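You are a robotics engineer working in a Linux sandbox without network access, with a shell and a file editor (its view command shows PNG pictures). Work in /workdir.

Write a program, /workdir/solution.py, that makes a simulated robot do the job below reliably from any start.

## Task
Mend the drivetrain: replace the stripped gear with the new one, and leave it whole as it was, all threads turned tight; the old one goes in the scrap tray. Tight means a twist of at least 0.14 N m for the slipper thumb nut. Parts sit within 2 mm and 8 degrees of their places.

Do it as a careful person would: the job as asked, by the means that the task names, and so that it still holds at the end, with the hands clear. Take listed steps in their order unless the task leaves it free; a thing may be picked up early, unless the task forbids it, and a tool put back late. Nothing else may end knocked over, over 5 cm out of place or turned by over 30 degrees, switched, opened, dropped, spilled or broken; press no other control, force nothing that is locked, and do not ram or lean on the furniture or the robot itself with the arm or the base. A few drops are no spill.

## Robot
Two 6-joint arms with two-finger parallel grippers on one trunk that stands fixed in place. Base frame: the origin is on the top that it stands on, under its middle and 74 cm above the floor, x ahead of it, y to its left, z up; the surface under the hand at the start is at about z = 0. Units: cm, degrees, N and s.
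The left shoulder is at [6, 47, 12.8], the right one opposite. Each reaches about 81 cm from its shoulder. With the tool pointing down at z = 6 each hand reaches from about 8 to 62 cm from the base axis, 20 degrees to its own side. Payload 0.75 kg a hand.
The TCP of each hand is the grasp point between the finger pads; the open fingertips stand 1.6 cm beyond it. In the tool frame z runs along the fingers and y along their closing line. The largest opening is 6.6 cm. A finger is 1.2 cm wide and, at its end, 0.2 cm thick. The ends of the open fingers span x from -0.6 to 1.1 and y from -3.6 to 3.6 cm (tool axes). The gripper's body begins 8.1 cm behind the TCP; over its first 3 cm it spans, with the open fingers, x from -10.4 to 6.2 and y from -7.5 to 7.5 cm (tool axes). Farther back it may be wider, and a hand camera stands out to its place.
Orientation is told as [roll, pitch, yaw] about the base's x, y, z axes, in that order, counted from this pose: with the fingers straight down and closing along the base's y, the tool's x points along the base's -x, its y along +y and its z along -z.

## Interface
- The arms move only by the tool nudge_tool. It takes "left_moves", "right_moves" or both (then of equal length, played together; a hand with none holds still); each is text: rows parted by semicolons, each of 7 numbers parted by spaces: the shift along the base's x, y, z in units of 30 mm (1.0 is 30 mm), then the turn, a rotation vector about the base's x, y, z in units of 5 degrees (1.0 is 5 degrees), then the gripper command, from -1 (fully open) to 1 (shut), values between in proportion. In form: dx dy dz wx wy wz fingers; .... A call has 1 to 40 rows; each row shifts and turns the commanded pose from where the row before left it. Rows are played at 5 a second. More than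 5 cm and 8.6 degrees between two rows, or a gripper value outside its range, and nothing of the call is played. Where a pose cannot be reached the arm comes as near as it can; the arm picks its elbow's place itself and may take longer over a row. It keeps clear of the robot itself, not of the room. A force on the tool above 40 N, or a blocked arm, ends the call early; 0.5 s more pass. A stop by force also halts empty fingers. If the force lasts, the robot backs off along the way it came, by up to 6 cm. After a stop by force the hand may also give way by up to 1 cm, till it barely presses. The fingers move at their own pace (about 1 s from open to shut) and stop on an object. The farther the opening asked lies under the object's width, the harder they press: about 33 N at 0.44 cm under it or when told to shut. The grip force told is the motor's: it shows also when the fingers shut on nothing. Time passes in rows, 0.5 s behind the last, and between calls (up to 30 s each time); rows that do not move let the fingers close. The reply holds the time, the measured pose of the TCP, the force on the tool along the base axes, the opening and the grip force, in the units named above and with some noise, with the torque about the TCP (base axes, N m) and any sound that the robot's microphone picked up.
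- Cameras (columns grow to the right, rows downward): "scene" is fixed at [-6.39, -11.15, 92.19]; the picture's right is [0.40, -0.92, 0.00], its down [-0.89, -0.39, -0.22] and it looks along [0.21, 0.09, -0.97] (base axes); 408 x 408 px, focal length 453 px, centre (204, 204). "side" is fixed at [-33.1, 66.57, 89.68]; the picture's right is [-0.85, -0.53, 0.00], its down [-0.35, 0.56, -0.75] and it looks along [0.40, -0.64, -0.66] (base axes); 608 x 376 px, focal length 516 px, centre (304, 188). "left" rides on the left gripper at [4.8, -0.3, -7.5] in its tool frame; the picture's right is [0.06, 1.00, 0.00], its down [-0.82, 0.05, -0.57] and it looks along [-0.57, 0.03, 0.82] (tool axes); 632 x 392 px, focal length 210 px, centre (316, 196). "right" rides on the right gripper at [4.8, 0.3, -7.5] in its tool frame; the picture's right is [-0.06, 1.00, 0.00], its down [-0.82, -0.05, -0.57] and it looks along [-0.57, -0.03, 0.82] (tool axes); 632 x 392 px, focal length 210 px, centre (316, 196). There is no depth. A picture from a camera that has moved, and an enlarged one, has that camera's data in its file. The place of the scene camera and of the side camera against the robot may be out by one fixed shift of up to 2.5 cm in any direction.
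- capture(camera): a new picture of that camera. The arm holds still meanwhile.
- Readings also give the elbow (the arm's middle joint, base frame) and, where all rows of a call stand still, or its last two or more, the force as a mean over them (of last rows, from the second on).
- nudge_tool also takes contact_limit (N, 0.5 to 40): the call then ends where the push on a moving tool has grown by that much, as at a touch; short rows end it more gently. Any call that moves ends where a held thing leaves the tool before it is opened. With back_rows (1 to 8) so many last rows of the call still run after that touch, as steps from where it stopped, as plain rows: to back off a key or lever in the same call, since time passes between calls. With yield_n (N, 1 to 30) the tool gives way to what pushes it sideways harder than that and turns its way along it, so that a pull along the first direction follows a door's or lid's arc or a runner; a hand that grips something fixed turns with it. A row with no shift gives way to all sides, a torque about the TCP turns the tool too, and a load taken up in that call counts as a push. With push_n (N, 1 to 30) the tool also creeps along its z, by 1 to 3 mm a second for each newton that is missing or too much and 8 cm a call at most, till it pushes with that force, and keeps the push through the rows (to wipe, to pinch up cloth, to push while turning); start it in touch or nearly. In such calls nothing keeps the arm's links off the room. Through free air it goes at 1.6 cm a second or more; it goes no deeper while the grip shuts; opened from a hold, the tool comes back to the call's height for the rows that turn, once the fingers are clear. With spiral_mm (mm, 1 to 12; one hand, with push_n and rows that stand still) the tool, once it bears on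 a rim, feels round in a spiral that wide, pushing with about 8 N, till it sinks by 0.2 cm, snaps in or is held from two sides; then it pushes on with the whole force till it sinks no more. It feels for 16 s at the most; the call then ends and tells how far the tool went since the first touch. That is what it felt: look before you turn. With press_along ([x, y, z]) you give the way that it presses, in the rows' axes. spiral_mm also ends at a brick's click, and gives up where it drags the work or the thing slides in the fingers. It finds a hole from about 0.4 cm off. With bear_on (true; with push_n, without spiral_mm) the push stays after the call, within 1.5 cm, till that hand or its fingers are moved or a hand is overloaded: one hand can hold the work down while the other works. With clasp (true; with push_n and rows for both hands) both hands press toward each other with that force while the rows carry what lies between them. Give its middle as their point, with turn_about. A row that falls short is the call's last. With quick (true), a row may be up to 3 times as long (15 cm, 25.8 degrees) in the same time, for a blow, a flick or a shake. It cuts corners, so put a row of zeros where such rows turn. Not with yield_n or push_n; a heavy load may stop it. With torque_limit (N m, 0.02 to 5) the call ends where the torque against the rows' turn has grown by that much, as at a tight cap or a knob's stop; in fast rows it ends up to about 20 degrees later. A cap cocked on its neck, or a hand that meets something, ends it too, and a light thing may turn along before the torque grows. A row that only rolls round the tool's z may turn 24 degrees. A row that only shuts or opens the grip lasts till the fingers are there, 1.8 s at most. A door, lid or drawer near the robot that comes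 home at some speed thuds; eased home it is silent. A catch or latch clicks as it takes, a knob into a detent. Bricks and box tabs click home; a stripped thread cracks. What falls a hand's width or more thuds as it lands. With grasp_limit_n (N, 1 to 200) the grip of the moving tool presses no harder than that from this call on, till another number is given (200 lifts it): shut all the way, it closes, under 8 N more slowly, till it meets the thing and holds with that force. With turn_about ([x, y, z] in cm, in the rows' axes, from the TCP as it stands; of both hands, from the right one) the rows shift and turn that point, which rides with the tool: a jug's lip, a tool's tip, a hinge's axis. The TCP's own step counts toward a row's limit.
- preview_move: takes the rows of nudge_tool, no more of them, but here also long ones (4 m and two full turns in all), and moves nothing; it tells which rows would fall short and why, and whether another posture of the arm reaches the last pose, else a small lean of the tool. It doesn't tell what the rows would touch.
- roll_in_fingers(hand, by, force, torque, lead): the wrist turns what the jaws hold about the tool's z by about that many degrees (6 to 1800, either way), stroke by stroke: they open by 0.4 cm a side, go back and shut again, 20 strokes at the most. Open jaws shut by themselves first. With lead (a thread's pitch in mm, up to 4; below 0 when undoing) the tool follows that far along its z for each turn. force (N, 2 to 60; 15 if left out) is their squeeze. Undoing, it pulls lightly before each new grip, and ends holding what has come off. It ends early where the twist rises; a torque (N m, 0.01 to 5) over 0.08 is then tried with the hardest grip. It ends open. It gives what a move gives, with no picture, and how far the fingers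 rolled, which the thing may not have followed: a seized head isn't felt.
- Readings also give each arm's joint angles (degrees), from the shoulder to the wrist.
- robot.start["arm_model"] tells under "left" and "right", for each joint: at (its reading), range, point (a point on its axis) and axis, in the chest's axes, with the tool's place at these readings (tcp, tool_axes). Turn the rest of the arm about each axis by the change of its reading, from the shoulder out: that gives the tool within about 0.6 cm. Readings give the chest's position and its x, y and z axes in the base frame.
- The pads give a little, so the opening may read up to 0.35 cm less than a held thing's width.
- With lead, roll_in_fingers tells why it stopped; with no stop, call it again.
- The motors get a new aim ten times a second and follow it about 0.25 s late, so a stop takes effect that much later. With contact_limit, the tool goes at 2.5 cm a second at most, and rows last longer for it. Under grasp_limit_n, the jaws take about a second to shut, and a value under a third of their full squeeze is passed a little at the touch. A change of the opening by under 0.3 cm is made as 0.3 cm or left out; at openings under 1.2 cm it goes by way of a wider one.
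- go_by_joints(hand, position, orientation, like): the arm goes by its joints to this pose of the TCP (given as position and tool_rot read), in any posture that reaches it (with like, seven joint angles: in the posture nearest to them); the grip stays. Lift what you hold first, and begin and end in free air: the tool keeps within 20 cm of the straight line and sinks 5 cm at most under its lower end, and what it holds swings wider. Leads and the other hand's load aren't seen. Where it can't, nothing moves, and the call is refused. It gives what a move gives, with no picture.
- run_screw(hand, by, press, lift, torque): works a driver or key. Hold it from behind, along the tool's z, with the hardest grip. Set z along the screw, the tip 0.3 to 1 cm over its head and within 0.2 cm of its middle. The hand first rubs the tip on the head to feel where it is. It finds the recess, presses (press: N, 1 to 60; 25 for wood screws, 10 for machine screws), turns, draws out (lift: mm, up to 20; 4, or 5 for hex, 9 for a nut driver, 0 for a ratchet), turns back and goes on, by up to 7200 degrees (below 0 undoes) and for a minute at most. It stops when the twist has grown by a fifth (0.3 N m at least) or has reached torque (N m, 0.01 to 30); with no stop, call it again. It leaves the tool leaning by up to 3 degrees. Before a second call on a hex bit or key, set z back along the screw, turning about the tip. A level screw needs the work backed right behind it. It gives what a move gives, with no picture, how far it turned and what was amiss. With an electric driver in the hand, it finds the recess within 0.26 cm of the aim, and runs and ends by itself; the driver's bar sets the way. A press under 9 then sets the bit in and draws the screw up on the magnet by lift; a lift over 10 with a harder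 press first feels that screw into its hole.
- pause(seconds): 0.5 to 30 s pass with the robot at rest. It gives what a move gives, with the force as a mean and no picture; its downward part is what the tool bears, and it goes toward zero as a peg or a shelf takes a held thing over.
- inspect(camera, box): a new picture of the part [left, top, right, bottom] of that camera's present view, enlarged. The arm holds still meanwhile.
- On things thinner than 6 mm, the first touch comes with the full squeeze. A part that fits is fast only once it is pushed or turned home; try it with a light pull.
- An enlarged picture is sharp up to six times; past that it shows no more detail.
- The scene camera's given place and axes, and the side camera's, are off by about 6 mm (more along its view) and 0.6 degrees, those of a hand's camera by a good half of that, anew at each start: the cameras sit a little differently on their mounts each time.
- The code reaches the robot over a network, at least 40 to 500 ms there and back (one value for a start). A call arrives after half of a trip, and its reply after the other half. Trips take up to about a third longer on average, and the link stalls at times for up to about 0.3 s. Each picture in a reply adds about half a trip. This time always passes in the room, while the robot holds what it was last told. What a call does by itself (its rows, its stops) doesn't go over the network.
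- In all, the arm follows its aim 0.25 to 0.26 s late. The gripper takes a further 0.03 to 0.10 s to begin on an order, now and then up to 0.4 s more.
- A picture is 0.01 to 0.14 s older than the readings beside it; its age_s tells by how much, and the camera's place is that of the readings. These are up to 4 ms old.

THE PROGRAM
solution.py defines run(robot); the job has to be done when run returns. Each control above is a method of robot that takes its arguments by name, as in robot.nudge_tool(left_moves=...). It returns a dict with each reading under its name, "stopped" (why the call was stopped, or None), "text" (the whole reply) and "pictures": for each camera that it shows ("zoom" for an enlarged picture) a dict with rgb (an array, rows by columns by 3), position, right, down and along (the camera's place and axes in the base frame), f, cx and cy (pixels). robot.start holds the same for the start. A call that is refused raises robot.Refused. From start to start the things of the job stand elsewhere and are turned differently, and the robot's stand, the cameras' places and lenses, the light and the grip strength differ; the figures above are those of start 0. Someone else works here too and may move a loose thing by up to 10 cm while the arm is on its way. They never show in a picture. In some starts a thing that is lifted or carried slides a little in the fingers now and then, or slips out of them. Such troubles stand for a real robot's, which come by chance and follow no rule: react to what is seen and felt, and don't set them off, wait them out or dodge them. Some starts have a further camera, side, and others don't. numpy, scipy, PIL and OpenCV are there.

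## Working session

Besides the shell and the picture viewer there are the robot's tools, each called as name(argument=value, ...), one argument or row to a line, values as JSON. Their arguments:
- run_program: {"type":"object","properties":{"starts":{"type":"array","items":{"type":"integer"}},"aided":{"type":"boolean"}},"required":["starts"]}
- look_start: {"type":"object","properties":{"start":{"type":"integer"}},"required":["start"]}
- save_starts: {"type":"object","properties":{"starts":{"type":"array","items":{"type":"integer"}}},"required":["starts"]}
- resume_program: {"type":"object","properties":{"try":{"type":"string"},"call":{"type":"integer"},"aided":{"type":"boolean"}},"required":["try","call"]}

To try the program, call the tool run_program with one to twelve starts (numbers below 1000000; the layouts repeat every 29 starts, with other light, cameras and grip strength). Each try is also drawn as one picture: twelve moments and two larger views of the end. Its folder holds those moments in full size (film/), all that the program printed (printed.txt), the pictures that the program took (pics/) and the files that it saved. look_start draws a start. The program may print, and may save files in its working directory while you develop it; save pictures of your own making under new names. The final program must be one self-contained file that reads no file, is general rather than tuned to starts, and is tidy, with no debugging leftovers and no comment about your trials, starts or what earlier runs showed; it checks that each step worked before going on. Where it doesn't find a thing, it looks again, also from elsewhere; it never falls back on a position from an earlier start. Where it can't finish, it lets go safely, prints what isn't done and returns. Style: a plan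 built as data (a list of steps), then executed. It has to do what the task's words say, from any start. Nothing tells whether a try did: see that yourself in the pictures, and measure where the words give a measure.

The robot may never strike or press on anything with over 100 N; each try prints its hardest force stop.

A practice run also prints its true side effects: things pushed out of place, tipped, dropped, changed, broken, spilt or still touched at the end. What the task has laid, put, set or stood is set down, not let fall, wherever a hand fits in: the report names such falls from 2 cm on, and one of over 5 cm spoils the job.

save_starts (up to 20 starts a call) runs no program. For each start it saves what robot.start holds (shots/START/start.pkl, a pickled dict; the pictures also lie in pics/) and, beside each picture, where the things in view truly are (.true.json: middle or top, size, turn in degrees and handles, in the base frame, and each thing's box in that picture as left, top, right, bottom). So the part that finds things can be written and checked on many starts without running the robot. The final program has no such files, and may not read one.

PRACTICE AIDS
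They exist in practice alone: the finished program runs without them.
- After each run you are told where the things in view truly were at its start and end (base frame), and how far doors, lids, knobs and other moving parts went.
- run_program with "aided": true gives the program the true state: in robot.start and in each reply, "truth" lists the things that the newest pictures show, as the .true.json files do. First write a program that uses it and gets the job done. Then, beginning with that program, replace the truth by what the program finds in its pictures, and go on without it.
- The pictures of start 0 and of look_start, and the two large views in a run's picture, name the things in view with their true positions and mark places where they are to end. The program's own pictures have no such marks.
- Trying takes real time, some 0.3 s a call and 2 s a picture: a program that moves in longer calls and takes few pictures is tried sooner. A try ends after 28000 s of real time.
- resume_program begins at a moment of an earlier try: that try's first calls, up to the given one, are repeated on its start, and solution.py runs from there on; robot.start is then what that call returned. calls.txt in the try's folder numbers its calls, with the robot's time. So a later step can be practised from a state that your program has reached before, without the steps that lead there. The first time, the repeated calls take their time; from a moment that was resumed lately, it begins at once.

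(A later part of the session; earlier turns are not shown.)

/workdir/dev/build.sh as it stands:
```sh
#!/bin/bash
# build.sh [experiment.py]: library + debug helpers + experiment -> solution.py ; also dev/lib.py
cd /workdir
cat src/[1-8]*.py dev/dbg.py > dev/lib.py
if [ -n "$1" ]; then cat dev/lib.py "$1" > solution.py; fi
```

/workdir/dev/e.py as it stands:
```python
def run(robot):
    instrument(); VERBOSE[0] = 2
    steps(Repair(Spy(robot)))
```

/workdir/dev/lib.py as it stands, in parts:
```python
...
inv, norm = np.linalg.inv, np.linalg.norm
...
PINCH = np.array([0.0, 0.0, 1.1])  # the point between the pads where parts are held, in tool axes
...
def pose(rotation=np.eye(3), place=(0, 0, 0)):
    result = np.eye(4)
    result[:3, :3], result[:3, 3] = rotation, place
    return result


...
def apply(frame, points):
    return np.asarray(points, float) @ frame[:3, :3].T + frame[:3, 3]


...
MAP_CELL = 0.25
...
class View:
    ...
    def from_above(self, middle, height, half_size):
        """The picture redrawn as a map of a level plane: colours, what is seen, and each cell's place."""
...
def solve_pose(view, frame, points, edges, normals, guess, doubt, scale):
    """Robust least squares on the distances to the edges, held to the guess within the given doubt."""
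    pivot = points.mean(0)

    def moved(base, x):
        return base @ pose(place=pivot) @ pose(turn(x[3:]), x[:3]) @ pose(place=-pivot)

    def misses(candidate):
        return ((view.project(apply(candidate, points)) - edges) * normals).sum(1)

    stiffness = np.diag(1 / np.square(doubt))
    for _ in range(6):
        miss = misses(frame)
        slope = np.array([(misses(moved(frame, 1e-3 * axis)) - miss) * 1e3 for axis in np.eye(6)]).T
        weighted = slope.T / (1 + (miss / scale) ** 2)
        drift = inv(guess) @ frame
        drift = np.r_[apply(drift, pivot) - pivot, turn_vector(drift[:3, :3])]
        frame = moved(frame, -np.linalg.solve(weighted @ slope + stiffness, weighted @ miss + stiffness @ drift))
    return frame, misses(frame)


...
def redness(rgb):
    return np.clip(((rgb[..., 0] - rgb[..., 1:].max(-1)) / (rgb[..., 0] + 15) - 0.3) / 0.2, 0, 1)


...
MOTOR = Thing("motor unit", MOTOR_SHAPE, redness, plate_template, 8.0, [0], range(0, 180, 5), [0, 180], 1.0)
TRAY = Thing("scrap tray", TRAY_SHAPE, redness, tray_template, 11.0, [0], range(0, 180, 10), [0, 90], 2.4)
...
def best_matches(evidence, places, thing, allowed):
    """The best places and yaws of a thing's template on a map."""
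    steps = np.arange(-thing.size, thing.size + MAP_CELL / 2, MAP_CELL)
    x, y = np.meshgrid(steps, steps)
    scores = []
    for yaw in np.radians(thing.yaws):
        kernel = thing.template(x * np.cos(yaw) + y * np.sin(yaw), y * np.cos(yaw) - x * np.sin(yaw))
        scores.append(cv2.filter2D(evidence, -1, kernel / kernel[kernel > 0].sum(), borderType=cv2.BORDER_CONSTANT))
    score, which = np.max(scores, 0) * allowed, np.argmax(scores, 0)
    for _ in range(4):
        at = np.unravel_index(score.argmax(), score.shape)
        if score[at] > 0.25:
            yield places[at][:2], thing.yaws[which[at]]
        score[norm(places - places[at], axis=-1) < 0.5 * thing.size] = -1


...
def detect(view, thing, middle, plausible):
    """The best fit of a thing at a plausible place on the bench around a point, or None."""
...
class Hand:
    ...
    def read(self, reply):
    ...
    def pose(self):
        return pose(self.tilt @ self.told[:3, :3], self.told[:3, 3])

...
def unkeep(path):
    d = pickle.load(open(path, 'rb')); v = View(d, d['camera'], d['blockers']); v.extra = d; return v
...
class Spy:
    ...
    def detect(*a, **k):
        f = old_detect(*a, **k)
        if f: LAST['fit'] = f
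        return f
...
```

View /tmp/m.png

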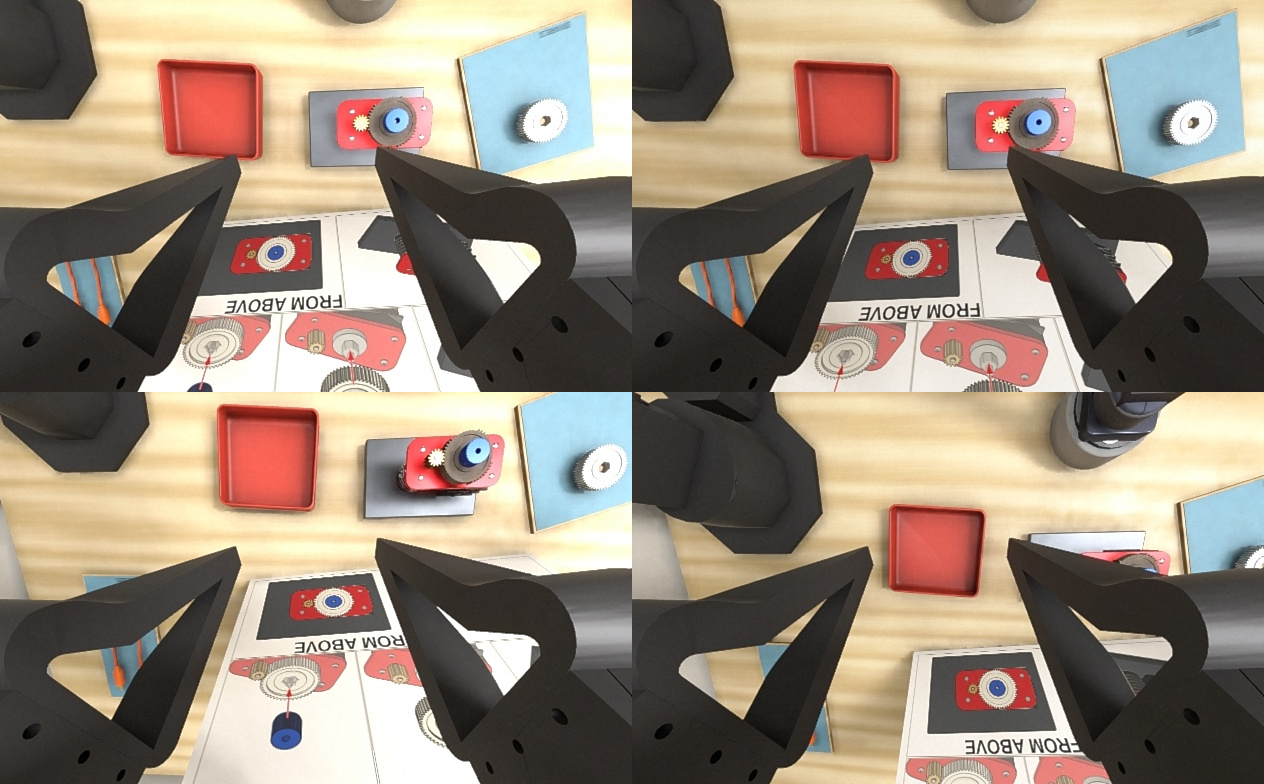

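```bash
cd /workdir; cat > dev/q.py <<'E'
exec(open('dev/lib.py').read())
import glob
from multiprocessing import Pool
def red2(rgb): return np.clip(((rgb[..., 0] - rgb[..., 1:].max(-1)) / (rgb[..., 0] + 15) - 0.25) / 0.15, 0, 1)
def red3(rgb):
    # red or pink: green no greater than blue (wood has much more green than blue)
    return np.clip(((rgb[..., 0] - 2*rgb[..., 1] + rgb[...,2]) / (rgb[..., 0] + 15) - 0.15) / 0.2, 0, 1)
def ranks(view, ev, middle, t):
    thing=MOTOR
    rgb, seen, places = view.from_above(middle, thing.shape[0].high, 20 + thing.size)
    e=ev(rgb)*seen
    steps = np.arange(-thing.size, thing.size + MAP_CELL / 2, MAP_CELL); x, y = np.meshgrid(steps, steps); scores=[]
    for yaw in np.radians(thing.yaws):
        kernel = thing.template(x * np.cos(yaw) + y * np.sin(yaw), y * np.cos(yaw) - x * np.sin(yaw))
        scores.append(cv2.filter2D(e, -1, kernel / kernel[kernel > 0].sum(), borderType=cv2.BORDER_CONSTANT))
    score=np.max(scores,0)*seen
    for k in range(12):
        at = np.unravel_index(score.argmax(), score.shape)
        if norm(places[at][:2]-t)<3.5: return '%d/%.2f'%(k,score[at])
        score[norm(places - places[at], axis=-1) < 0.5 * thing.size] = -1
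    return '--'
def one(f):
    view=unkeep(f); middle=apply(view.extra['tool'],PINCH)
    t=[t for t in view.extra['truth'] or [] if t['name'] in('slipper thumb nut',)]
    if not t: return f+' no truth'
    rgb, seen, places = view.from_above(t[0]['centre'], 7, 5)
    px=rgb[red3(rgb)>0.3]
    return f+' '+' '.join('%8s'%ranks(view,ev,middle,np.array(t[0]['centre'][:2])) for ev in (redness,red2,red3))+' '+str(np.median(px,0).round())
fs={}
for f in sorted(glob.glob('runs/03[3-6]_start*/v001_rw.pkl')): fs[f.split('/')[1][4:]]=f
with Pool(8) as p:
    for r in p.map(one, list(fs.values())): print(r)
E
python3 dev/q.py; nproc; grep -n "redness" src/*.py
```

```text
runs/033_start11/v001_rw.pkl   1/0.59   1/0.72   0/0.72 [253. 112. 107.]
runs/033_start12/v001_rw.pkl   0/0.69   0/0.74   0/0.72 [241. 105. 101.]
runs/034_start2/v001_rw.pkl   1/0.51   1/0.55   1/0.55 [247.  84.  82.]
runs/034_start3/v001_rw.pkl   0/0.68   0/0.72   0/0.70 [206.  65.  63.]
runs/035_start4/v001_rw.pkl   0/0.73   0/0.76   0/0.68 [219.  77.  81.]
runs/033_start6/v001_rw.pkl   0/0.72   0/0.74   0/0.68 [217.  73.  72.]
runs/035_start7/v001_rw.pkl   0/0.74   0/0.79   0/0.73 [190.  67.  65.]
runs/034_start8/v001_rw.pkl   0/0.64   0/0.68   0/0.67 [220.  70.  67.]
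runs/034_start13/v001_rw.pkl   2/0.50   0/0.68   0/0.69 [247. 130. 130.]
runs/034_start14/v001_rw.pkl   1/0.59   1/0.62   1/0.57 [210.  77.  71.]
runs/035_start9/v001_rw.pkl   0/0.72   0/0.73   1/0.61 [187.  56.  55.]
runs/036_start17/v001_rw.pkl   4/0.38   4/0.44   1/0.61 [251.  99. 103.]
runs/036_start18/v001_rw.pkl   1/0.65   0/0.70   0/0.70 [201.  84.  85.]
runs/035_start19/v001_rw.pkl   0/0.62   0/0.69   0/0.69 [209.  80.  75.]
runs/036_start20/v001_rw.pkl   3/0.49   1/0.66   0/0.69 [252. 129. 125.]
runs/036_start22/v001_rw.pkl   0/0.72   0/0.75   0/0.74 [201.  62.  64.]
runs/035_start23/v001_rw.pkl   1/0.56   1/0.62   0/0.63 [241. 101.  97.]
runs/035_start24/v001_rw.pkl   1/0.56   0/0.58   0/0.56 [195.  60.  61.]
runs/036_start26/v001_rw.pkl   0/0.69   0/0.77   0/0.77 [234.  84.  76.]
runs/035_start27/v001_rw.pkl   0/0.61   0/0.70   0/0.65 [239. 102. 102.]
runs/036_start0/v001_rw.pkl   0/0.68   0/0.70   0/0.65 [229.  83.  83.]
runs/036_start15/v001_rw.pkl   0/0.73   0/0.74   0/0.72 [198.  54.  53.]
runs/036_start21/v001_rw.pkl   0/0.70   0/0.73   0/0.74 [225.  68.  65.]
runs/036_start25/v001_rw.pkl   0/0.70   0/0.70   0/0.60 [167.  46.  47.]
runs/036_start28/v001_rw.pkl   0/0.68   0/0.75   0/0.74 [233.  89.  89.]
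2
src/35_things.py:3:def redness(rgb):
src/35_things.py:49:MOTOR = Thing("motor unit", MOTOR_SHAPE, redness, plate_template, 8.0, [0], range(0, 180, 5), [0, 180], 1.0)
src/35_things.py:50:TRAY = Thing("scrap tray", TRAY_SHAPE, redness, tray_template, 11.0, [0], range(0, 180, 10), [0, 90], 2.4)
```

```bash
cd /workdir; python3 - <<'E'
s=open('dev/q.py').read()
s=s.replace("def ranks","def red4(rgb): return np.clip((rgb @ np.float32([1, -1.6, 0.6]) / (rgb[..., 0] + 15) - 0.22) / 0.17, 0, 1)\ndef red5(rgb): return np.clip((rgb @ np.float32([1, -2, 1]) / (rgb[..., 0] + 15) - 0.22) / 0.15, 0, 1)\ndef ranks")
s=s.replace("(redness,red2,red3)","(redness,red3,red4,red5)").replace("Pool(8)","Pool(2)").replace("v001_rw.pkl'","v00[13]_rw.pkl'").replace("fs[f.split('/')[1][4:]]","fs[f.split('/')[1][4:]+f[-9:]]")
open('dev/q.py','w').write(s)
E
python3 dev/q.py
```

```text
runs/033_start11/v001_rw.pkl   1/0.59   0/0.72   1/0.72   0/0.72 [253. 112. 107.]
runs/033_start11/v003_rw.pkl       --       --       --       -- [255. 152. 151.]
runs/033_start12/v001_rw.pkl   0/0.69   0/0.72   0/0.73   0/0.72 [241. 105. 101.]
runs/033_start12/v003_rw.pkl   0/0.73   0/0.66   0/0.74   0/0.65 [231.  91.  90.]
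runs/034_start2/v001_rw.pkl   1/0.51   1/0.55   1/0.55   1/0.54 [247.  84.  82.]
runs/034_start2/v003_rw.pkl   1/0.62   1/0.64   1/0.65   1/0.63 [240.  76.  75.]
runs/034_start3/v001_rw.pkl   0/0.68   0/0.70   0/0.71   0/0.68 [206.  65.  63.]
runs/034_start3/v003_rw.pkl   7/0.28   9/0.29   9/0.29  11/0.29 [202.  49.  48.]
runs/035_start4/v001_rw.pkl   0/0.73   0/0.68   0/0.76   0/0.68 [219.  77.  81.]
runs/035_start4/v003_rw.pkl       --       --       --       -- [186.  44.  45.]
runs/033_start6/v001_rw.pkl   0/0.72   0/0.68   0/0.73   0/0.69 [217.  73.  72.]
runs/033_start6/v003_rw.pkl   0/0.48   1/0.46   1/0.49   1/0.45 [198.  66.  66.]
runs/035_start7/v001_rw.pkl   0/0.74   0/0.73   0/0.78   0/0.72 [190.  67.  65.]
runs/035_start7/v003_rw.pkl       --       --       --       -- [207.  63.  62.]
runs/034_start8/v001_rw.pkl   0/0.64   0/0.67   0/0.67   0/0.64 [220.  70.  67.]
runs/034_start8/v003_rw.pkl       --       --       --       -- [221.  47.  47.]
runs/034_start13/v001_rw.pkl   2/0.50   0/0.69   0/0.69   0/0.69 [247. 130. 130.]
runs/034_start13/v003_rw.pkl   2/0.58   0/0.65   0/0.64   0/0.64 [254. 106. 106.]
runs/034_start14/v001_rw.pkl   1/0.59   1/0.57   1/0.60   1/0.57 [210.  77.  71.]
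runs/034_start14/v003_rw.pkl   0/0.63   0/0.64   0/0.64   0/0.63 [252.  93.  88.]
runs/035_start9/v001_rw.pkl   0/0.72   1/0.61   0/0.72   0/0.62 [187.  56.  55.]
runs/035_start9/v003_rw.pkl   0/0.60   1/0.48   0/0.61   1/0.48 [179.  51.  48.]
runs/036_start17/v001_rw.pkl   4/0.38   1/0.61   2/0.51   2/0.54 [251.  99. 103.]
runs/036_start17/v003_rw.pkl   4/0.38   0/0.60   1/0.53   0/0.56 [241.  92.  96.]
runs/036_start18/v001_rw.pkl   1/0.65   0/0.70   0/0.70   0/0.70 [201.  84.  85.]
runs/036_start18/v003_rw.pkl   0/0.46   0/0.55   0/0.55   0/0.54 [202. 100. 106.]
runs/035_start19/v001_rw.pkl   0/0.62   0/0.69   0/0.69   0/0.67 [209.  80.  75.]
runs/035_start19/v003_rw.pkl   1/0.54   0/0.60   0/0.60   0/0.59 [222.  91.  86.]
runs/036_start20/v001_rw.pkl   3/0.49   0/0.69   1/0.66   0/0.67 [252. 129. 125.]
runs/036_start20/v003_rw.pkl   2/0.36   1/0.47   1/0.46   1/0.46 [252. 120. 118.]
runs/036_start22/v001_rw.pkl   0/0.72   0/0.74   0/0.75   0/0.74 [201.  62.  64.]
runs/036_start22/v003_rw.pkl   0/0.50   1/0.49   0/0.53   0/0.50 [213.  68.  71.]
runs/035_start23/v001_rw.pkl   1/0.56   0/0.63   1/0.62   1/0.61 [241. 101.  97.]
runs/035_start23/v003_rw.pkl   1/0.60   1/0.62   1/0.62   1/0.61 [252.  76.  75.]
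runs/035_start24/v001_rw.pkl   1/0.56   0/0.56   0/0.58   0/0.55 [195.  60.  61.]
runs/035_start24/v003_rw.pkl   1/0.54   2/0.52   1/0.55   2/0.51 [219.  64.  67.]
runs/036_start26/v001_rw.pkl   0/0.69   0/0.77   0/0.76   0/0.75 [234.  84.  76.]
runs/036_start26/v003_rw.pkl   0/0.58   0/0.58   0/0.61   0/0.59 [252.  86.  79.]
runs/035_start27/v001_rw.pkl   0/0.61   0/0.65   0/0.70   0/0.67 [239. 102. 102.]
runs/035_start27/v003_rw.pkl   3/0.41   2/0.43   2/0.46   2/0.43 [197. 103. 107.]
runs/036_start0/v001_rw.pkl   0/0.68   0/0.65   0/0.69   0/0.67 [229.  83.  83.]
runs/036_start0/v003_rw.pkl   1/0.50   2/0.49   2/0.52   2/0.49 [232.  87.  85.]
runs/036_start15/v001_rw.pkl   0/0.73   0/0.72   0/0.74   0/0.73 [198.  54.  53.]
runs/036_start15/v003_rw.pkl       --       --       --       -- [nan nan nan]
runs/036_start21/v001_rw.pkl   0/0.70   0/0.74   0/0.72   0/0.72 [225.  68.  65.]
runs/036_start21/v003_rw.pkl       --       --       --       -- [nan nan nan]
runs/036_start25/v001_rw.pkl   0/0.70   0/0.60   0/0.68   0/0.61 [167.  46.  47.]
runs/036_start25/v003_rw.pkl   2/0.50   4/0.39   2/0.51   4/0.39 [170.  49.  51.]
runs/036_start28/v001_rw.pkl   0/0.68   0/0.74   0/0.75   0/0.74 [233.  89.  89.]
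runs/036_start28/v003_rw.pkl   0/0.52   1/0.49   0/0.54   1/0.49 [210.  78.  76.]
numpy/_core/fromnumeric.py:3860: RuntimeWarning: Mean of empty slice.
  return _methods._mean(a, axis=axis, dtype=dtype,
numpy/_core/_methods.py:136: RuntimeWarning: invalid value encountered in divide
  ret = um.true_divide(
```

```bash
cd /workdir; cat > dev/q.py <<'E'
import glob,re
import numpy as np
for f in sorted(glob.glob('runs/03[56]_start*/printed.txt')):
    cur=[]
    for l in open(f):
        m=re.match(r'c\d+ t\d+ step \S+ (.) \[(.*?)\].*F \[(.*?)\]',l)
        if m: cur.append((float(m[2].split()[2]), float(m[3].split()[2])))
        if '!!' in l and 'force' in l and cur: cur.append((0,99))
        if ' sank ' in l:
            c=np.array(cur); cur=[]
            if len(c) and (c[:,1].max()-c[:,1].min()>17): print(f[5:16], l.split()[3], l.split()[6], ' '.join('%d'%x for x in c[:,1]))
E
python3 dev/q.py
```

```text
035_start17 True r 5 1 5 4 5 6 5 4 8 12 20
035_start18 True r -3 3 4 5 4 8 12 20
035_start18 True r 5 6 3 3 12 21
035_start19 True r 3 4 3 5 4 1 5 2 4 4 17 26
035_start19 True r 2 99 -2
035_start20 True r -3 6 4 4 5 12 20
035_start20 True r 5 2 4 6 5 6 10 20
035_start22 True r 5 5 4 6 14 24
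035_start23 True r 4 3 4 4 5 5 5 4 10 17 24
035_start24 True r -3 4 4 4 4 3 12 16
035_start26 True r 4 4 3 2 4 3 4 5 5 6 7 13 16 21 26
035_start27 True r 5 3 5 4 7 16 21
035_start4/ True r 4 4 4 -3 1 4 4 5 4 2 9 -3 12 12 14 13 16 15 17 28 32
035_start7/ True r 3 4 5 5 3 5 6 1 3 13 15 25
035_start7/ True r 4 1 2 5 4 2 4 14 21
036_start0/ True r 4 5 3 5 4 3 1 4 12 19 22
036_start0/ True r 5 3 4 4 5 5 9 17 21
036_start15 True r -4 3 4 5 4 8 12 18 26
036_start17 True r 3 3 4 4 -1 3 5 4 6 6 4 16 25 33 99 3
036_start18 True r 1 1 4 4 10 12 22
036_start20 True r 5 5 5 3 4 5 8 11 13 22 10
036_start21 True r 5 5 4 4 4 4 10 16 22
036_start22 True r 2 3 4 4 -3 2 12 16 25
036_start22 True r 6 2 5 3 5 5 6 14 18 20
036_start25 True r 6 6 4 4 4 -4 9 16 27
036_start26 True r -3 0 1 3 5 4 4 5 4 4 4 12 16 20
036_start26 True r 3 4 4 4 4 4 6 16 21 26
036_start28 True r 5 3 3 3 3 2 3 11 19 31
036_start28 True r 2 0 4 4 4 4 6 12 18
```

```bash
cd /workdir; python3 - <<'E'
p='src/35_things.py'; s=open(p).read()
s=s.replace("return np.clip(((rgb[..., 0] - rgb[..., 1:].max(-1)) / (rgb[..., 0] + 15) - 0.3) / 0.2, 0, 1)","return np.clip((rgb @ np.float32([1, -1.6, 0.6]) / (rgb[..., 0] + 15) - 0.22) / 0.17, 0, 1)")
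s=s.replace("    for _ in range(4):\n        at = np.unravel","    for _ in range(6):\n        at = np.unravel")
open(p,'w').write(s)
E
dev/build.sh dev/e.py
cat > dev/q.py <<'E'
exec(open('dev/lib.py').read())
import glob
from multiprocessing import Pool
def one(f):
    view=unkeep(f); middle=apply(view.extra['tool'],PINCH); out=f
    for thing,name in ((MOTOR,'slipper thumb nut'),(TRAY,'scrap tray')):
        t=[t for t in view.extra['truth'] or [] if t['name']==name]
        t0=time.process_time()
        fit=detect(view,thing,middle,lambda th,p: np.ones(p.shape[:-1],bool))
        out+=' | %s %s %.1fs'%(t and t[0]['centre'], fit and (fit.pose[:3,3].round(1), round(fit.share,2)), time.process_time()-t0)
    return out
fs={}
for f in sorted(glob.glob('runs/03[3-6]_start*/v001_rw.pkl')): fs[f.split('/')[1][4:]+f[-9:]]=f
with Pool(2) as p:
    for r in p.map(one, list(fs.values())): print(r)
E
python3 dev/q.py
```

```text
runs/033_start11/v001_rw.pkl | [15.7, -2.3, 9.2] (array([16.1, -1.6,  0. ]), 0.93) 1.4s | [8.9, -21.9, 1.4] (array([ 10. , -22. ,  -1.5]), 0.98) 0.6s
runs/033_start12/v001_rw.pkl | [20.3, -5.4, 9.2] (array([21.4, -6.5, -0.3]), 1.0) 1.3s | [13.6, -26.8, 1.4] (array([ 15.2, -28.7,  -0.1]), 1.0) 0.5s
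runs/034_start2/v001_rw.pkl | [20.2, 3.2, 9.2] (array([20.4,  4.5,  0.3]), 1.0) 1.3s | [14.2, -23.7, 1.4] (array([ 13.3, -22.3,  -0.6]), 1.0) 0.6s
runs/034_start3/v001_rw.pkl | [16.9, -0.9, 9.2] (array([18.8, -0.9, -1.1]), 1.0) 1.3s | [13.2, -26.2, 1.4] (array([ 15.2, -26.7,  -1.3]), 1.0) 0.6s
runs/035_start4/v001_rw.pkl | [16.1, -5.1, 9.2] (array([17.3, -5.6, -0.4]), 0.99) 1.3s | [12.4, -25.8, 1.4] (array([ 14.5, -26.6,  -0.3]), 1.0) 0.6s
runs/033_start6/v001_rw.pkl | [18.0, -3.7, 9.2] (array([17.1, -2.2,  0.5]), 1.0) 1.4s | [17.5, -24.9, 1.4] (array([ 16.2, -23.7,  -0.5]), 1.0) 0.7s
runs/035_start7/v001_rw.pkl | [16.7, -6.0, 9.2] (array([17.9, -6.8, -0.4]), 1.0) 1.4s | [10.5, -28.1, 1.4] (array([ 11.4, -29.6,  -0.5]), 0.98) 0.7s
runs/034_start8/v001_rw.pkl | [15.3, 1.7, 9.2] (array([16.9,  1.8, -1.2]), 0.99) 1.3s | [17.6, -25.2, 1.4] (array([ 19.1, -25.2,  -0.4]), 1.0) 0.6s
runs/034_start13/v001_rw.pkl | [20.2, -0.1, 9.2] (array([19.1, -0.5,  0.4]), 0.99) 1.3s | [17.0, -23.7, 1.4] (array([ 15.6, -24.3,   0.4]), 1.0) 0.6s
runs/034_start14/v001_rw.pkl | [21.2, -0.3, 9.2] (array([20.8,  1.7,  0.3]), 1.0) 1.3s | [16.8, -25.1, 1.4] (array([ 16.3, -23.1,  -1.1]), 1.0) 0.6s
runs/035_start9/v001_rw.pkl | [20.4, -6.7, 9.2] (array([19.1, -5.4,  0.5]), 1.0) 1.3s | [12.7, -27.0, 1.4] (array([ 11.5, -26. ,  -0.3]), 1.0) 0.6s
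runs/036_start17/v001_rw.pkl | [18.0, 2.4, 9.2] (array([18.8,  4.4, -0.3]), 1.0) 1.3s | [15.8, -19.8, 1.4] (array([ 15.4, -17.7,  -1.2]), 1.0) 0.6s
runs/036_start18/v001_rw.pkl | [19.0, 0.2, 9.2] (array([18.5, -1. ,  0.6]), 1.0) 1.5s | [17.0, -24.6, 1.4] (array([ 16.9, -26.2,   0.6]), 1.0) 0.7s
runs/035_start19/v001_rw.pkl | [20.0, 2.6, 9.2] (array([20.7,  3.4, -0.2]), 1.0) 1.5s | [14.9, -20.0, 1.4] (array([ 15.6, -19.3,  -0.8]), 0.99) 0.7s
runs/036_start20/v001_rw.pkl | [17.2, -0.3, 9.2] (array([16.7, -1.1,  0.8]), 0.96) 1.5s | [16.0, -23.9, 1.4] (array([ 15.7, -24.8,   0.8]), 1.0) 0.7s
runs/036_start22/v001_rw.pkl | [19.3, -1.4, 9.2] (array([19.8, -0.8, -0.2]), 1.0) 1.5s | [16.2, -26.4, 1.4] (array([ 18.6, -26.4,  -1.2]), 1.0) 0.7s
runs/035_start23/v001_rw.pkl | [20.7, 0.1, 9.2] (array([21.1, -0.1, -0.3]), 1.0) 1.3s | [16.2, -25.0, 1.4] (array([ 15.5, -25.1,  -0.1]), 1.0) 0.6s
runs/035_start24/v001_rw.pkl | [20.2, 1.8, 9.2] (array([20.7,  1.3, -0.1]), 1.0) 1.3s | [12.3, -25.7, 1.4] (array([ 12.4, -26.2,   0.1]), 1.0) 0.6s
runs/036_start26/v001_rw.pkl | [20.0, -5.3, 9.2] (array([20.8, -4.1, -0.7]), 0.98) 1.3s | [16.8, -30.6, 1.4] (array([ 16.5, -29.7,  -1.5]), 1.0) 0.6s
runs/035_start27/v001_rw.pkl | [17.6, -4.5, 9.2] (array([16.7, -4.7,  0.9]), 0.96) 1.3s | [16.2, -23.4, 1.4] (array([ 14.7, -23.8,   0.7]), 1.0) 0.6s
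runs/036_start0/v001_rw.pkl | [19.3, -0.7, 9.2] (array([17.9,  0.7,  0.7]), 0.99) 1.6s | [16.3, -24.1, 1.4] (array([ 15.1, -23. ,  -0.9]), 1.0) 0.7s
runs/036_start15/v001_rw.pkl | [11.6, -2.8, 9.2] (array([11.7, -3. ,  0.1]), 1.0) 1.5s | [10.8, -25.8, 1.4] (array([  9.3, -26.1,   0.7]), 1.0) 0.7s
runs/036_start21/v001_rw.pkl | [13.7, 0.1, 9.2] (array([14.3,  0.5, -0.3]), 1.0) 1.6s | [9.8, -25.2, 1.4] (array([ 10.5, -25.3,  -1.3]), 0.98) 0.7s
runs/036_start25/v001_rw.pkl | [19.8, -5.5, 9.2] (array([18.4, -5.5,  1. ]), 1.0) 1.5s | [14.8, -24.2, 1.4] (array([ 13.5, -24.4,   0.7]), 1.0) 0.6s
runs/036_start28/v001_rw.pkl | [18.6, -4.5, 9.2] (array([18.1, -2.9,  0.4]), 0.99) 1.3s | [15.6, -27.0, 1.4] (array([ 16.4, -26. ,  -1.4]), 1.0) 0.6s
```

run_program(
  starts=[1001,1002,1003,1004,1005,1006,1007,1008,1009,1010,1011,1012],
)

```text
start 1001: the program ran to its end; ended at 765 s after 532 calls; force stops 0; side effects: none; picture: runs/037_start1001/film.png
truly, at the start (base frame, cm): motor unit middle [11.7, -4.4, 4.5], turned -87.0 degrees; new gear middle [11.0, 16.1, 1.9], turned -79.0 degrees; slipper thumb nut middle [11.6, -2.8, 9.2], turned -87.0 degrees; stripped gear middle [11.6, -2.8, 8.0], turned -87.0 degrees; scrap top [10.8, -25.8, 0.4], turned -118.0 degrees; leaflet middle [36.4, -8.6, 13.3], turned -80.0 degrees; orange phase lead middle [35.3, -50.9, 1.0]; second lead board middle [37.8, -50.9, 0.4], turned -90.0 degrees; orange bullet plug middle [44.5, -48.7, 1.3], turned -90.0 degrees; scrap tray middle [10.8, -25.8, 1.4], turned -118.0 degrees; orange bullet plug middle [44.5, -53.1, 1.3], turned -90.0 degrees; spares board middle [8.5, 15.6, 1.0], turned -79.0 degrees; blue phase lead middle [35.4, 36.7, 1.0]; blue bullet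 plug middle [44.5, 34.5, 1.3], turned -90.0 degrees
truly, at the end (base frame, cm): motor unit middle [11.7, -4.4, 4.5], turned -87.0 degrees; new gear middle [11.6, -2.9, 8.0], turned -27.0 degrees; slipper thumb nut middle [11.6, -2.8, 9.2], turned -93.0 degrees; stripped gear middle [10.0, -26.4, 0.9], turned -30.0 degrees; scrap top [10.9, -26.3, 0.4], turned -118.0 degrees; scrap tray middle [10.9, -26.3, 1.4], turned -118.0 degrees; blue phase lead middle [35.4, 36.7, 1.0]; yellow phase lead middle [35.3, 45.7, 1.0]; first lead board middle [37.8, 41.2, 0.4], turned -90.0 degrees; leaflet middle [36.4, -8.6, 13.3], turned -80.0 degrees; spares board middle [8.5, 15.6, 1.0], turned -79.0 degrees; orange phase lead middle [35.3, -50.9, 1.0]; blue bullet plug middle [44.5, 34.5, 1.3], turned -90.0 degrees; blue bullet plug middle [44.5, 38.9, 1.3], turned -90.0 degrees; second lead board middle [37.8, -50.9, 0.4], turned -90.0 degrees; yellow bullet plug middle [44.5, 43.5, 1.3], turned -90.0 degrees
................................................................................................................................................................................................................................................................................................................................................................................................................................................................................................................................................................................................................................................................................................................................................................................................................................................................................................................................................................................................................................................................................................................................................................................................................................................................................................................................................................................................................................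...................................................................................................................................................................................................................................................................................................................................................................................................................................................................................................................................................................................................................................................................................................................................................................................................................................................................................................................................................................................................................................................................................................................................................................

start 1002: the program ran to its end; ended at 911 s after 721 calls; force stops 0; side effects: none; picture: runs/037_start1002/film.png
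truly, at the start (base frame, cm): motor unit middle [22.8, -1.6, 4.5], turned -87.0 degrees; new gear middle [18.1, 22.4, 1.9], turned -105.0 degrees; slipper thumb nut middle [22.7, 0.0, 9.2], turned -87.0 degrees; stripped gear middle [22.7, 0.0, 8.0], turned -87.0 degrees; scrap top [13.0, -23.5, 0.4], turned -84.0 degrees; leaflet middle [42.6, 0.6, 13.3], turned -85.0 degrees; spares board middle [15.7, 23.1, 1.0], turned -105.0 degrees; scrap tray middle [13.0, -23.5, 1.4], turned -84.0 degrees; blue phase lead middle [40.4, 41.7, 1.0]; blue bullet plug middle [49.5, 39.5, 1.3], turned -90.0 degrees; orange phase lead middle [40.4, -45.9, 1.0]; first lead board middle [42.8, 46.2, 0.4], turned -90.0 degrees; blue bullet plug middle [49.5, 43.9, 1.3], turned -90.0 degrees; orange bullet plug middle [49.6, -43.7, 1.3], turned -90.0 degrees; second lead board middle [42.8, -45.9, 0.4], turned -90.0 degrees; yellow phase lead middle [40.3, 50.7, 1.0]
truly, at the end (base frame, cm): motor unit middle [22.8, -2.0, 4.5], turned -87.0 degrees; new gear middle [22.7, -0.4, 8.0], turned -87.0 degrees; slipper thumb nut middle [22.7, -0.4, 9.2], turned -76.0 degrees; stripped gear middle [12.7, -23.5, 0.9], turned -26.0 degrees; scrap top [13.0, -23.5, 0.4], turned -84.0 degrees; spares board middle [15.7, 23.1, 1.0], turned -105.0 degrees; scrap tray middle [13.0, -23.5, 1.4], turned -84.0 degrees; blue phase lead middle [40.4, 41.7, 1.0]; orange phase lead middle [40.4, -45.9, 1.0]; second lead board middle [42.8, -45.9, 0.4], turned -90.0 degrees; first lead board middle [42.8, 46.2, 0.4], turned -90.0 degrees; yellow phase lead middle [40.3, 50.7, 1.0]; orange bullet plug middle [49.6, -43.7, 1.3], turned -90.0 degrees; blue bullet plug middle [49.5, 39.5, 1.3], turned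 -90.0 degrees; orange bullet plug middle [49.6, -48.1, 1.3], turned -90.0 degrees; blue bullet plug middle [49.5, 43.9, 1.3], turned -90.0 degrees
............................................................................................................................................................................................................................................................................................................................................................................................................................................................................................................................................................................................................................................................................................................................................................................................................................................................................................................................................................................................................................................................................................................................................................................................................................................................................................................................................................................................................................................................................................................................................................................................................................................................................................................................................................................................................................................................................................................................................................................................................................................................................................................................................................................................................................................................................................................................................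.......................................................................................................................................................................................................................................................

start 1003: the program ran to its end; ended at 953 s after 609 calls; force stops 1, the hardest at 42 N; side effects: none; picture: runs/037_start1003/film.png
truly, at the start (base frame, cm): motor unit middle [18.0, 0.8, 4.5], turned -89.0 degrees; new gear middle [17.3, 23.0, 1.9], turned -72.0 degrees; slipper thumb nut middle [18.0, 2.4, 9.2], turned -89.0 degrees; stripped gear middle [18.0, 2.4, 8.0], turned -89.0 degrees; scrap top [15.8, -19.8, 0.4], turned -94.0 degrees; leaflet middle [39.7, -2.0, 13.3], turned -84.0 degrees; spares board middle [14.9, 22.2, 1.0], turned -72.0 degrees; scrap tray middle [15.8, -19.8, 1.4], turned -94.0 degrees; blue phase lead middle [40.4, 41.7, 1.0]; blue bullet plug middle [49.5, 39.5, 1.3], turned -90.0 degrees; first lead board middle [42.8, 46.2, 0.4], turned -90.0 degrees; blue bullet plug middle [49.5, 43.9, 1.3], turned -90.0 degrees; orange phase lead middle [40.3, -45.9, 1.0]; orange bullet plug middle [49.5, -43.7, 1.3], turned -90.0 degrees; second lead board middle [42.8, -45.9, 0.4], turned -90.0 degrees; yellow phase lead middle [40.3, 50.7, 1.0]
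truly, at the end (base frame, cm): motor unit middle [18.0, 0.8, 4.5], turned -89.0 degrees; new gear middle [18.0, 2.4, 8.0], turned -24.0 degrees; slipper thumb nut middle [18.0, 2.4, 9.2], turned -86.0 degrees; stripped gear middle [14.9, -19.8, 0.9], turned -55.0 degrees; scrap top [15.6, -20.2, 0.4], turned -94.0 degrees; spares board middle [14.9, 22.2, 1.0], turned -72.0 degrees; scrap tray middle [15.6, -20.2, 1.4], turned -94.0 degrees; blue phase lead middle [40.4, 41.7, 1.0]; orange phase lead middle [40.3, -45.9, 1.0]; second lead board middle [42.8, -45.9, 0.4], turned -90.0 degrees; first lead board middle [42.8, 46.2, 0.4], turned -90.0 degrees; yellow phase lead middle [40.3, 50.7, 1.0]; orange bullet plug middle [49.5, -43.7, 1.3], turned -90.0 degrees; blue bullet plug middle [49.5, 39.5, 1.3], turned -90.0 degrees; blue bullet plug middle [49.5, 43.9, 1.3], turned -90.0 degrees; orange bullet plug middle [49.5, -48.1, 1.3], turned -90.0 degrees
.............................................................................................................................................................................................................................................................................................................................................................................................................................................................................................................................................................................................................................................................................................................................................................................................................................................................................................................................................................................................................................................................................................................................................................................................................................................................................................................................................................................................................................................................................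......................................................................................................................................................................................................................................................................................................................................................................................................................................................................................................................................................................................................................................................................................................................................................................................................................................................................................................................................................................................................................................................................................................................

start 1004: the program ran to its end; ended at 802 s after 511 calls; force stops 0; side effects: none; picture: runs/037_start1004/film.png
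truly, at the start (base frame, cm): motor unit middle [18.2, -1.2, 4.5], turned -117.0 degrees; new gear middle [17.7, 23.0, 1.9], turned -84.0 degrees; slipper thumb nut middle [19.0, 0.2, 9.2], turned -117.0 degrees; stripped gear middle [19.0, 0.2, 8.0], turned -117.0 degrees; scrap top [17.0, -24.7, 0.4], turned -75.0 degrees; leaflet middle [41.7, -0.9, 13.3], turned -88.0 degrees; scrap tray middle [17.0, -24.7, 1.4], turned -75.0 degrees; spares board middle [15.2, 22.7, 1.0], turned -84.0 degrees; blue phase lead middle [40.4, 41.7, 1.0]; orange phase lead middle [40.3, -45.9, 1.0]; second lead board middle [42.8, -45.9, 0.4], turned -90.0 degrees; first lead board middle [42.8, 46.2, 0.4], turned -90.0 degrees; orange bullet plug middle [49.5, -43.7, 1.3], turned -90.0 degrees; yellow phase lead middle [40.3, 50.7, 1.0]; orange bullet plug middle [49.5, -48.1, 1.3], turned -90.0 degrees
truly, at the end (base frame, cm): motor unit middle [18.3, -1.2, 4.5], turned -118.0 degrees; new gear middle [19.0, 0.2, 8.0], turned -58.0 degrees; slipper thumb nut middle [19.0, 0.2, 9.2], turned -41.0 degrees; stripped gear middle [16.9, -24.7, 0.9], turned 167.0 degrees; scrap top [17.1, -24.4, 0.4], turned -75.0 degrees; scrap tray middle [17.1, -24.4, 1.4], turned -75.0 degrees; spares board middle [15.1, 22.8, 1.0], turned -84.0 degrees; blue phase lead middle [40.4, 41.7, 1.0]; orange phase lead middle [40.3, -45.9, 1.0]; first lead board middle [42.8, 46.2, 0.4], turned -90.0 degrees; yellow phase lead middle [40.3, 50.7, 1.0]; second lead board middle [42.8, -45.9, 0.4], turned -90.0 degrees; blue bullet plug middle [49.5, 43.9, 1.3], turned -90.0 degrees; orange bullet plug middle [49.5, -43.7, 1.3], turned -90.0 degrees; yellow bullet plug middle [49.5, 48.5, 1.3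], turned -90.0 degrees; leaflet middle [41.7, -0.9, 13.3], turned -88.0 degrees
...............................................................................................................................................................................................................................................................................................................................................................................................................................................................................................................................................................................................................................................................................................................................................................................................................................................................................................................................................................................................................................................................................................................................................................................................................................................................................................................................................................................................................................................................................................................................................................................................................................................................................................................................................................................................................................................................................................................................................................................................................................................................................................................................................................................................................................................................................................................................................................................................................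....................................................................................................................................................................................

start 1005: the program ran to its end; ended at 871 s after 595 calls; force stops 0; side effects: none; picture: runs/037_start1005/film.png
truly, at the start (base frame, cm): motor unit middle [20.4, 1.1, 4.5], turned -77.0 degrees; new gear middle [17.3, 22.4, 1.9], turned -107.0 degrees; slipper thumb nut middle [20.0, 2.6, 9.2], turned -77.0 degrees; stripped gear middle [20.0, 2.6, 8.0], turned -77.0 degrees; scrap top [14.9, -20.1, 0.4], turned -92.0 degrees; leaflet middle [44.3, -2.8, 13.3], turned -82.0 degrees; scrap tray middle [14.9, -20.1, 1.4], turned -92.0 degrees; spares board middle [14.9, 23.1, 1.0], turned -107.0 degrees; blue phase lead middle [40.4, 41.7, 1.0]; orange phase lead middle [40.3, -45.9, 1.0]; orange bullet plug middle [49.5, -43.7, 1.3], turned -90.0 degrees; second lead board middle [42.8, -45.9, 0.4], turned -90.0 degrees; first lead board middle [42.8, 46.2, 0.4], turned -90.0 degrees; yellow phase lead middle [40.3, 50.7, 1.0]; orange bullet plug middle [49.5, -48.1, 1.3], turned -90.0 degrees
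truly, at the end (base frame, cm): motor unit middle [20.4, 1.1, 4.5], turned -77.0 degrees; new gear middle [20.0, 2.6, 8.0], turned -79.0 degrees; slipper thumb nut middle [20.0, 2.6, 9.2], turned -52.0 degrees; stripped gear middle [14.6, -19.9, 0.9], turned -35.0 degrees; scrap top [14.8, -19.8, 0.4], turned -92.0 degrees; spares board middle [14.9, 23.1, 1.0], turned -107.0 degrees; scrap tray middle [14.8, -19.8, 1.4], turned -92.0 degrees; blue phase lead middle [40.4, 41.7, 1.0]; orange phase lead middle [40.3, -45.9, 1.0]; second lead board middle [42.8, -45.9, 0.4], turned -90.0 degrees; first lead board middle [42.8, 46.2, 0.4], turned -90.0 degrees; yellow phase lead middle [40.3, 50.7, 1.0]; orange bullet plug middle [49.5, -43.7, 1.3], turned -90.0 degrees; blue bullet plug middle [49.5, 43.9, 1.3], turned -90.0 degrees; orange bullet plug middle [49.5, -48.1, 1.3], turned -90.0 degrees; leaflet middle [44.3, -2.8, 13.3], turned -82.0 degrees
....................................................................................................................................................................................................................................................................................................................................................................................................................................................................................................................................................................................................................................................................................................................................................................................................................................................................................................................................................................................................................................................................................................................................................................................................................................................................................................................................................................................................................................................................................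...............................................................................................................................................................................................................................................................................................................................................................................................................................................................................................................................................................................................................................................................................................................................................................................................................................................................................................................................................................................................................................................................................................................

start 1006: the program ran to its end; ended at 733 s after 502 calls; force stops 0; side effects: none; picture: runs/037_start1006/film.png
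truly, at the start (base frame, cm): motor unit middle [16.8, -1.9, 4.5], turned -102.0 degrees; new gear middle [18.0, 19.6, 1.9], turned -88.0 degrees; slipper thumb nut middle [17.2, -0.3, 9.2], turned -102.0 degrees; stripped gear middle [17.2, -0.3, 8.0], turned -102.0 degrees; scrap top [16.0, -23.9, 0.4], turned -95.0 degrees; leaflet middle [40.1, -1.3, 13.3], turned -88.0 degrees; spares board middle [15.5, 19.5, 1.0], turned -88.0 degrees; scrap tray middle [16.0, -23.9, 1.4], turned -95.0 degrees; blue phase lead middle [40.4, 41.7, 1.0]; blue bullet plug middle [49.5, 39.5, 1.3], turned -90.0 degrees; orange phase lead middle [40.4, -45.9, 1.0]; second lead board middle [42.8, -45.9, 0.4], turned -90.0 degrees; orange bullet plug middle [49.6, -43.7, 1.3], turned -90.0 degrees; blue bullet plug middle [49.5, 43.9, 1.3], turned -90.0 degrees; first lead board middle [42.8, 46.2, 0.4], turned -90.0 degrees; orange bullet plug middle [49.6, -48.1, 1.3], turned -90.0 degrees
truly, at the end (base frame, cm): motor unit middle [16.8, -1.9, 4.5], turned -102.0 degrees; new gear middle [17.2, -0.3, 8.0], turned -42.0 degrees; slipper thumb nut middle [17.2, -0.3, 9.2], turned -78.0 degrees; stripped gear middle [15.4, -24.0, 0.9], turned -168.0 degrees; scrap top [15.8, -24.0, 0.4], turned -95.0 degrees; scrap tray middle [15.8, -24.0, 1.4], turned -95.0 degrees; spares board middle [15.5, 19.5, 1.0], turned -88.0 degrees; blue phase lead middle [40.4, 41.7, 1.0]; orange phase lead middle [40.4, -45.9, 1.0]; first lead board middle [42.8, 46.2, 0.4], turned -90.0 degrees; second lead board middle [42.8, -45.9, 0.4], turned -90.0 degrees; yellow phase lead middle [40.3, 50.7, 1.0]; blue bullet plug middle [49.5, 39.5, 1.3], turned -90.0 degrees; blue bullet plug middle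 [49.5, 43.9, 1.3], turned -90.0 degrees; orange bullet plug middle [49.6, -43.7, 1.3], turned -90.0 degrees; leaflet middle [40.1, -1.3, 13.3], turned -88.0 degrees
..........................................................................................................................................................................................................................................................................................................................................................................................................................................................................................................................................................................................................................................................................................................................................................................................................................................................................................................................................................................................................................................................................................................................................................................................................................................................................................................................................................................................................................................................................................................................................................................................................................................................................................................................................................................................................................................................................................................................................................................................................................................................................................................................................................................................................................................................................................................................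.........................................................................................................................................................................................................................................................................

start 1007: the program ran to its end; ended at 816 s after 570 calls; force stops 0; side effects: none; picture: runs/037_start1007/film.png
truly, at the start (base frame, cm): motor unit middle [14.2, -1.4, 4.5], turned -69.0 degrees; new gear middle [13.2, 22.6, 1.9], turned -108.0 degrees; slipper thumb nut middle [13.7, 0.1, 9.2], turned -69.0 degrees; stripped gear middle [13.7, 0.1, 8.0], turned -69.0 degrees; scrap top [9.8, -25.2, 0.4], turned -87.0 degrees; leaflet middle [37.4, -4.8, 13.3], turned -90.0 degrees; spares board middle [10.8, 23.3, 1.0], turned -108.0 degrees; scrap tray middle [9.8, -25.2, 1.4], turned -87.0 degrees; blue bullet plug middle [44.5, 39.5, 1.3], turned -90.0 degrees; blue phase lead middle [35.4, 41.7, 1.0]; blue bullet plug middle [44.5, 43.9, 1.3], turned -90.0 degrees; first lead board middle [37.8, 46.2, 0.4], turned -90.0 degrees; yellow bullet plug middle [44.5, 48.5, 1.3], turned -90.0 degrees; orange phase lead middle [35.4, -45.9, 1.0]
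truly, at the end (base frame, cm): motor unit middle [14.2, -1.5, 4.5], turned -69.0 degrees; new gear middle [13.6, 0.0, 8.0], turned -69.0 degrees; slipper thumb nut middle [13.6, 0.0, 9.2], turned -22.0 degrees; stripped gear middle [9.1, -25.8, 0.9], turned -28.0 degrees; scrap top [9.7, -25.8, 0.4], turned -87.0 degrees; scrap tray middle [9.7, -25.8, 1.4], turned -87.0 degrees; spares board middle [10.8, 23.3, 1.0], turned -108.0 degrees; blue phase lead middle [35.4, 41.7, 1.0]; orange phase lead middle [35.4, -45.9, 1.0]; second lead board middle [37.8, -45.9, 0.4], turned -90.0 degrees; first lead board middle [37.8, 46.2, 0.4], turned -90.0 degrees; yellow phase lead middle [35.3, 50.7, 1.0]; blue bullet plug middle [44.5, 39.5, 1.3], turned -90.0 degrees; orange bullet plug middle [44.6, -43.7, 1.3], turned -90.0 degrees; blue bullet plug middle [44.5, 43.9, 1.3], turned -90.0 degrees; leaflet middle [37.4, -4.8, 13.3], turned -90.0 degrees
.........................................................................................................................................................................................................................................................................................................................................................................................................................................................................................................................................................................................................................................................................................................................................................................................................................................................................................................................................................................................................................................................................................................................................................................................................................................................................................................................................................................................................................................................................................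..........................................................................................................................................................................................................................................................................................................................................................................................................................................................................................................................................................................................................................................................................................................................................................................................................................................................................................................................................................................................................................................................................................................

start 1008: the program ran to its end; ended at 757 s after 549 calls; force stops 0; side effects: none; picture: runs/037_start1008/film.png
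truly, at the start (base frame, cm): motor unit middle [18.1, -2.5, 4.5], turned -134.0 degrees; new gear middle [16.9, 19.2, 1.9], turned -104.0 degrees; slipper thumb nut middle [19.3, -1.4, 9.2], turned -134.0 degrees; stripped gear middle [19.3, -1.4, 8.0], turned -134.0 degrees; scrap top [16.2, -26.4, 0.4], turned -67.0 degrees; leaflet middle [39.9, -2.8, 13.3], turned -91.0 degrees; scrap tray middle [16.2, -26.4, 1.4], turned -67.0 degrees; spares board middle [14.5, 19.8, 1.0], turned -104.0 degrees; orange phase lead middle [40.4, -45.9, 1.0]; blue phase lead middle [40.4, 41.7, 1.0]; second lead board middle [42.8, -45.9, 0.4], turned -90.0 degrees; orange bullet plug middle [49.6, -43.7, 1.3], turned -90.0 degrees; orange bullet plug middle [49.6, -48.1, 1.3], turned -90.0 degrees; first lead board middle [42.8, 46.2, 0.4], turned -90.0 degrees
truly, at the end (base frame, cm): motor unit middle [19.5, -2.6, 4.5], turned -124.0 degrees; new gear middle [20.4, -1.3, 8.0], turned -125.0 degrees; slipper thumb nut middle [20.4, -1.3, 9.2], turned -116.0 degrees; stripped gear middle [16.1, -26.6, 0.9], turned 168.0 degrees; scrap top [16.4, -26.3, 0.4], turned -67.0 degrees; scrap tray middle [16.4, -26.3, 1.4], turned -67.0 degrees; spares board middle [14.5, 19.8, 1.0], turned -104.0 degrees; blue phase lead middle [40.4, 41.7, 1.0]; orange phase lead middle [40.4, -45.9, 1.0]; first lead board middle [42.8, 46.2, 0.4], turned -90.0 degrees; second lead board middle [42.8, -45.9, 0.4], turned -90.0 degrees; yellow phase lead middle [40.3, 50.7, 1.0]; blue bullet plug middle [49.5, 43.9, 1.3], turned -90.0 degrees; orange bullet plug middle [49.6, -43.7, 1.3], turned -90.0 degrees; leaflet middle [39.9, -2.8, 13.3], turned -91.0 degrees; yellow bullet plug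 middle [49.5, 48.5, 1.3], turned -90.0 degrees
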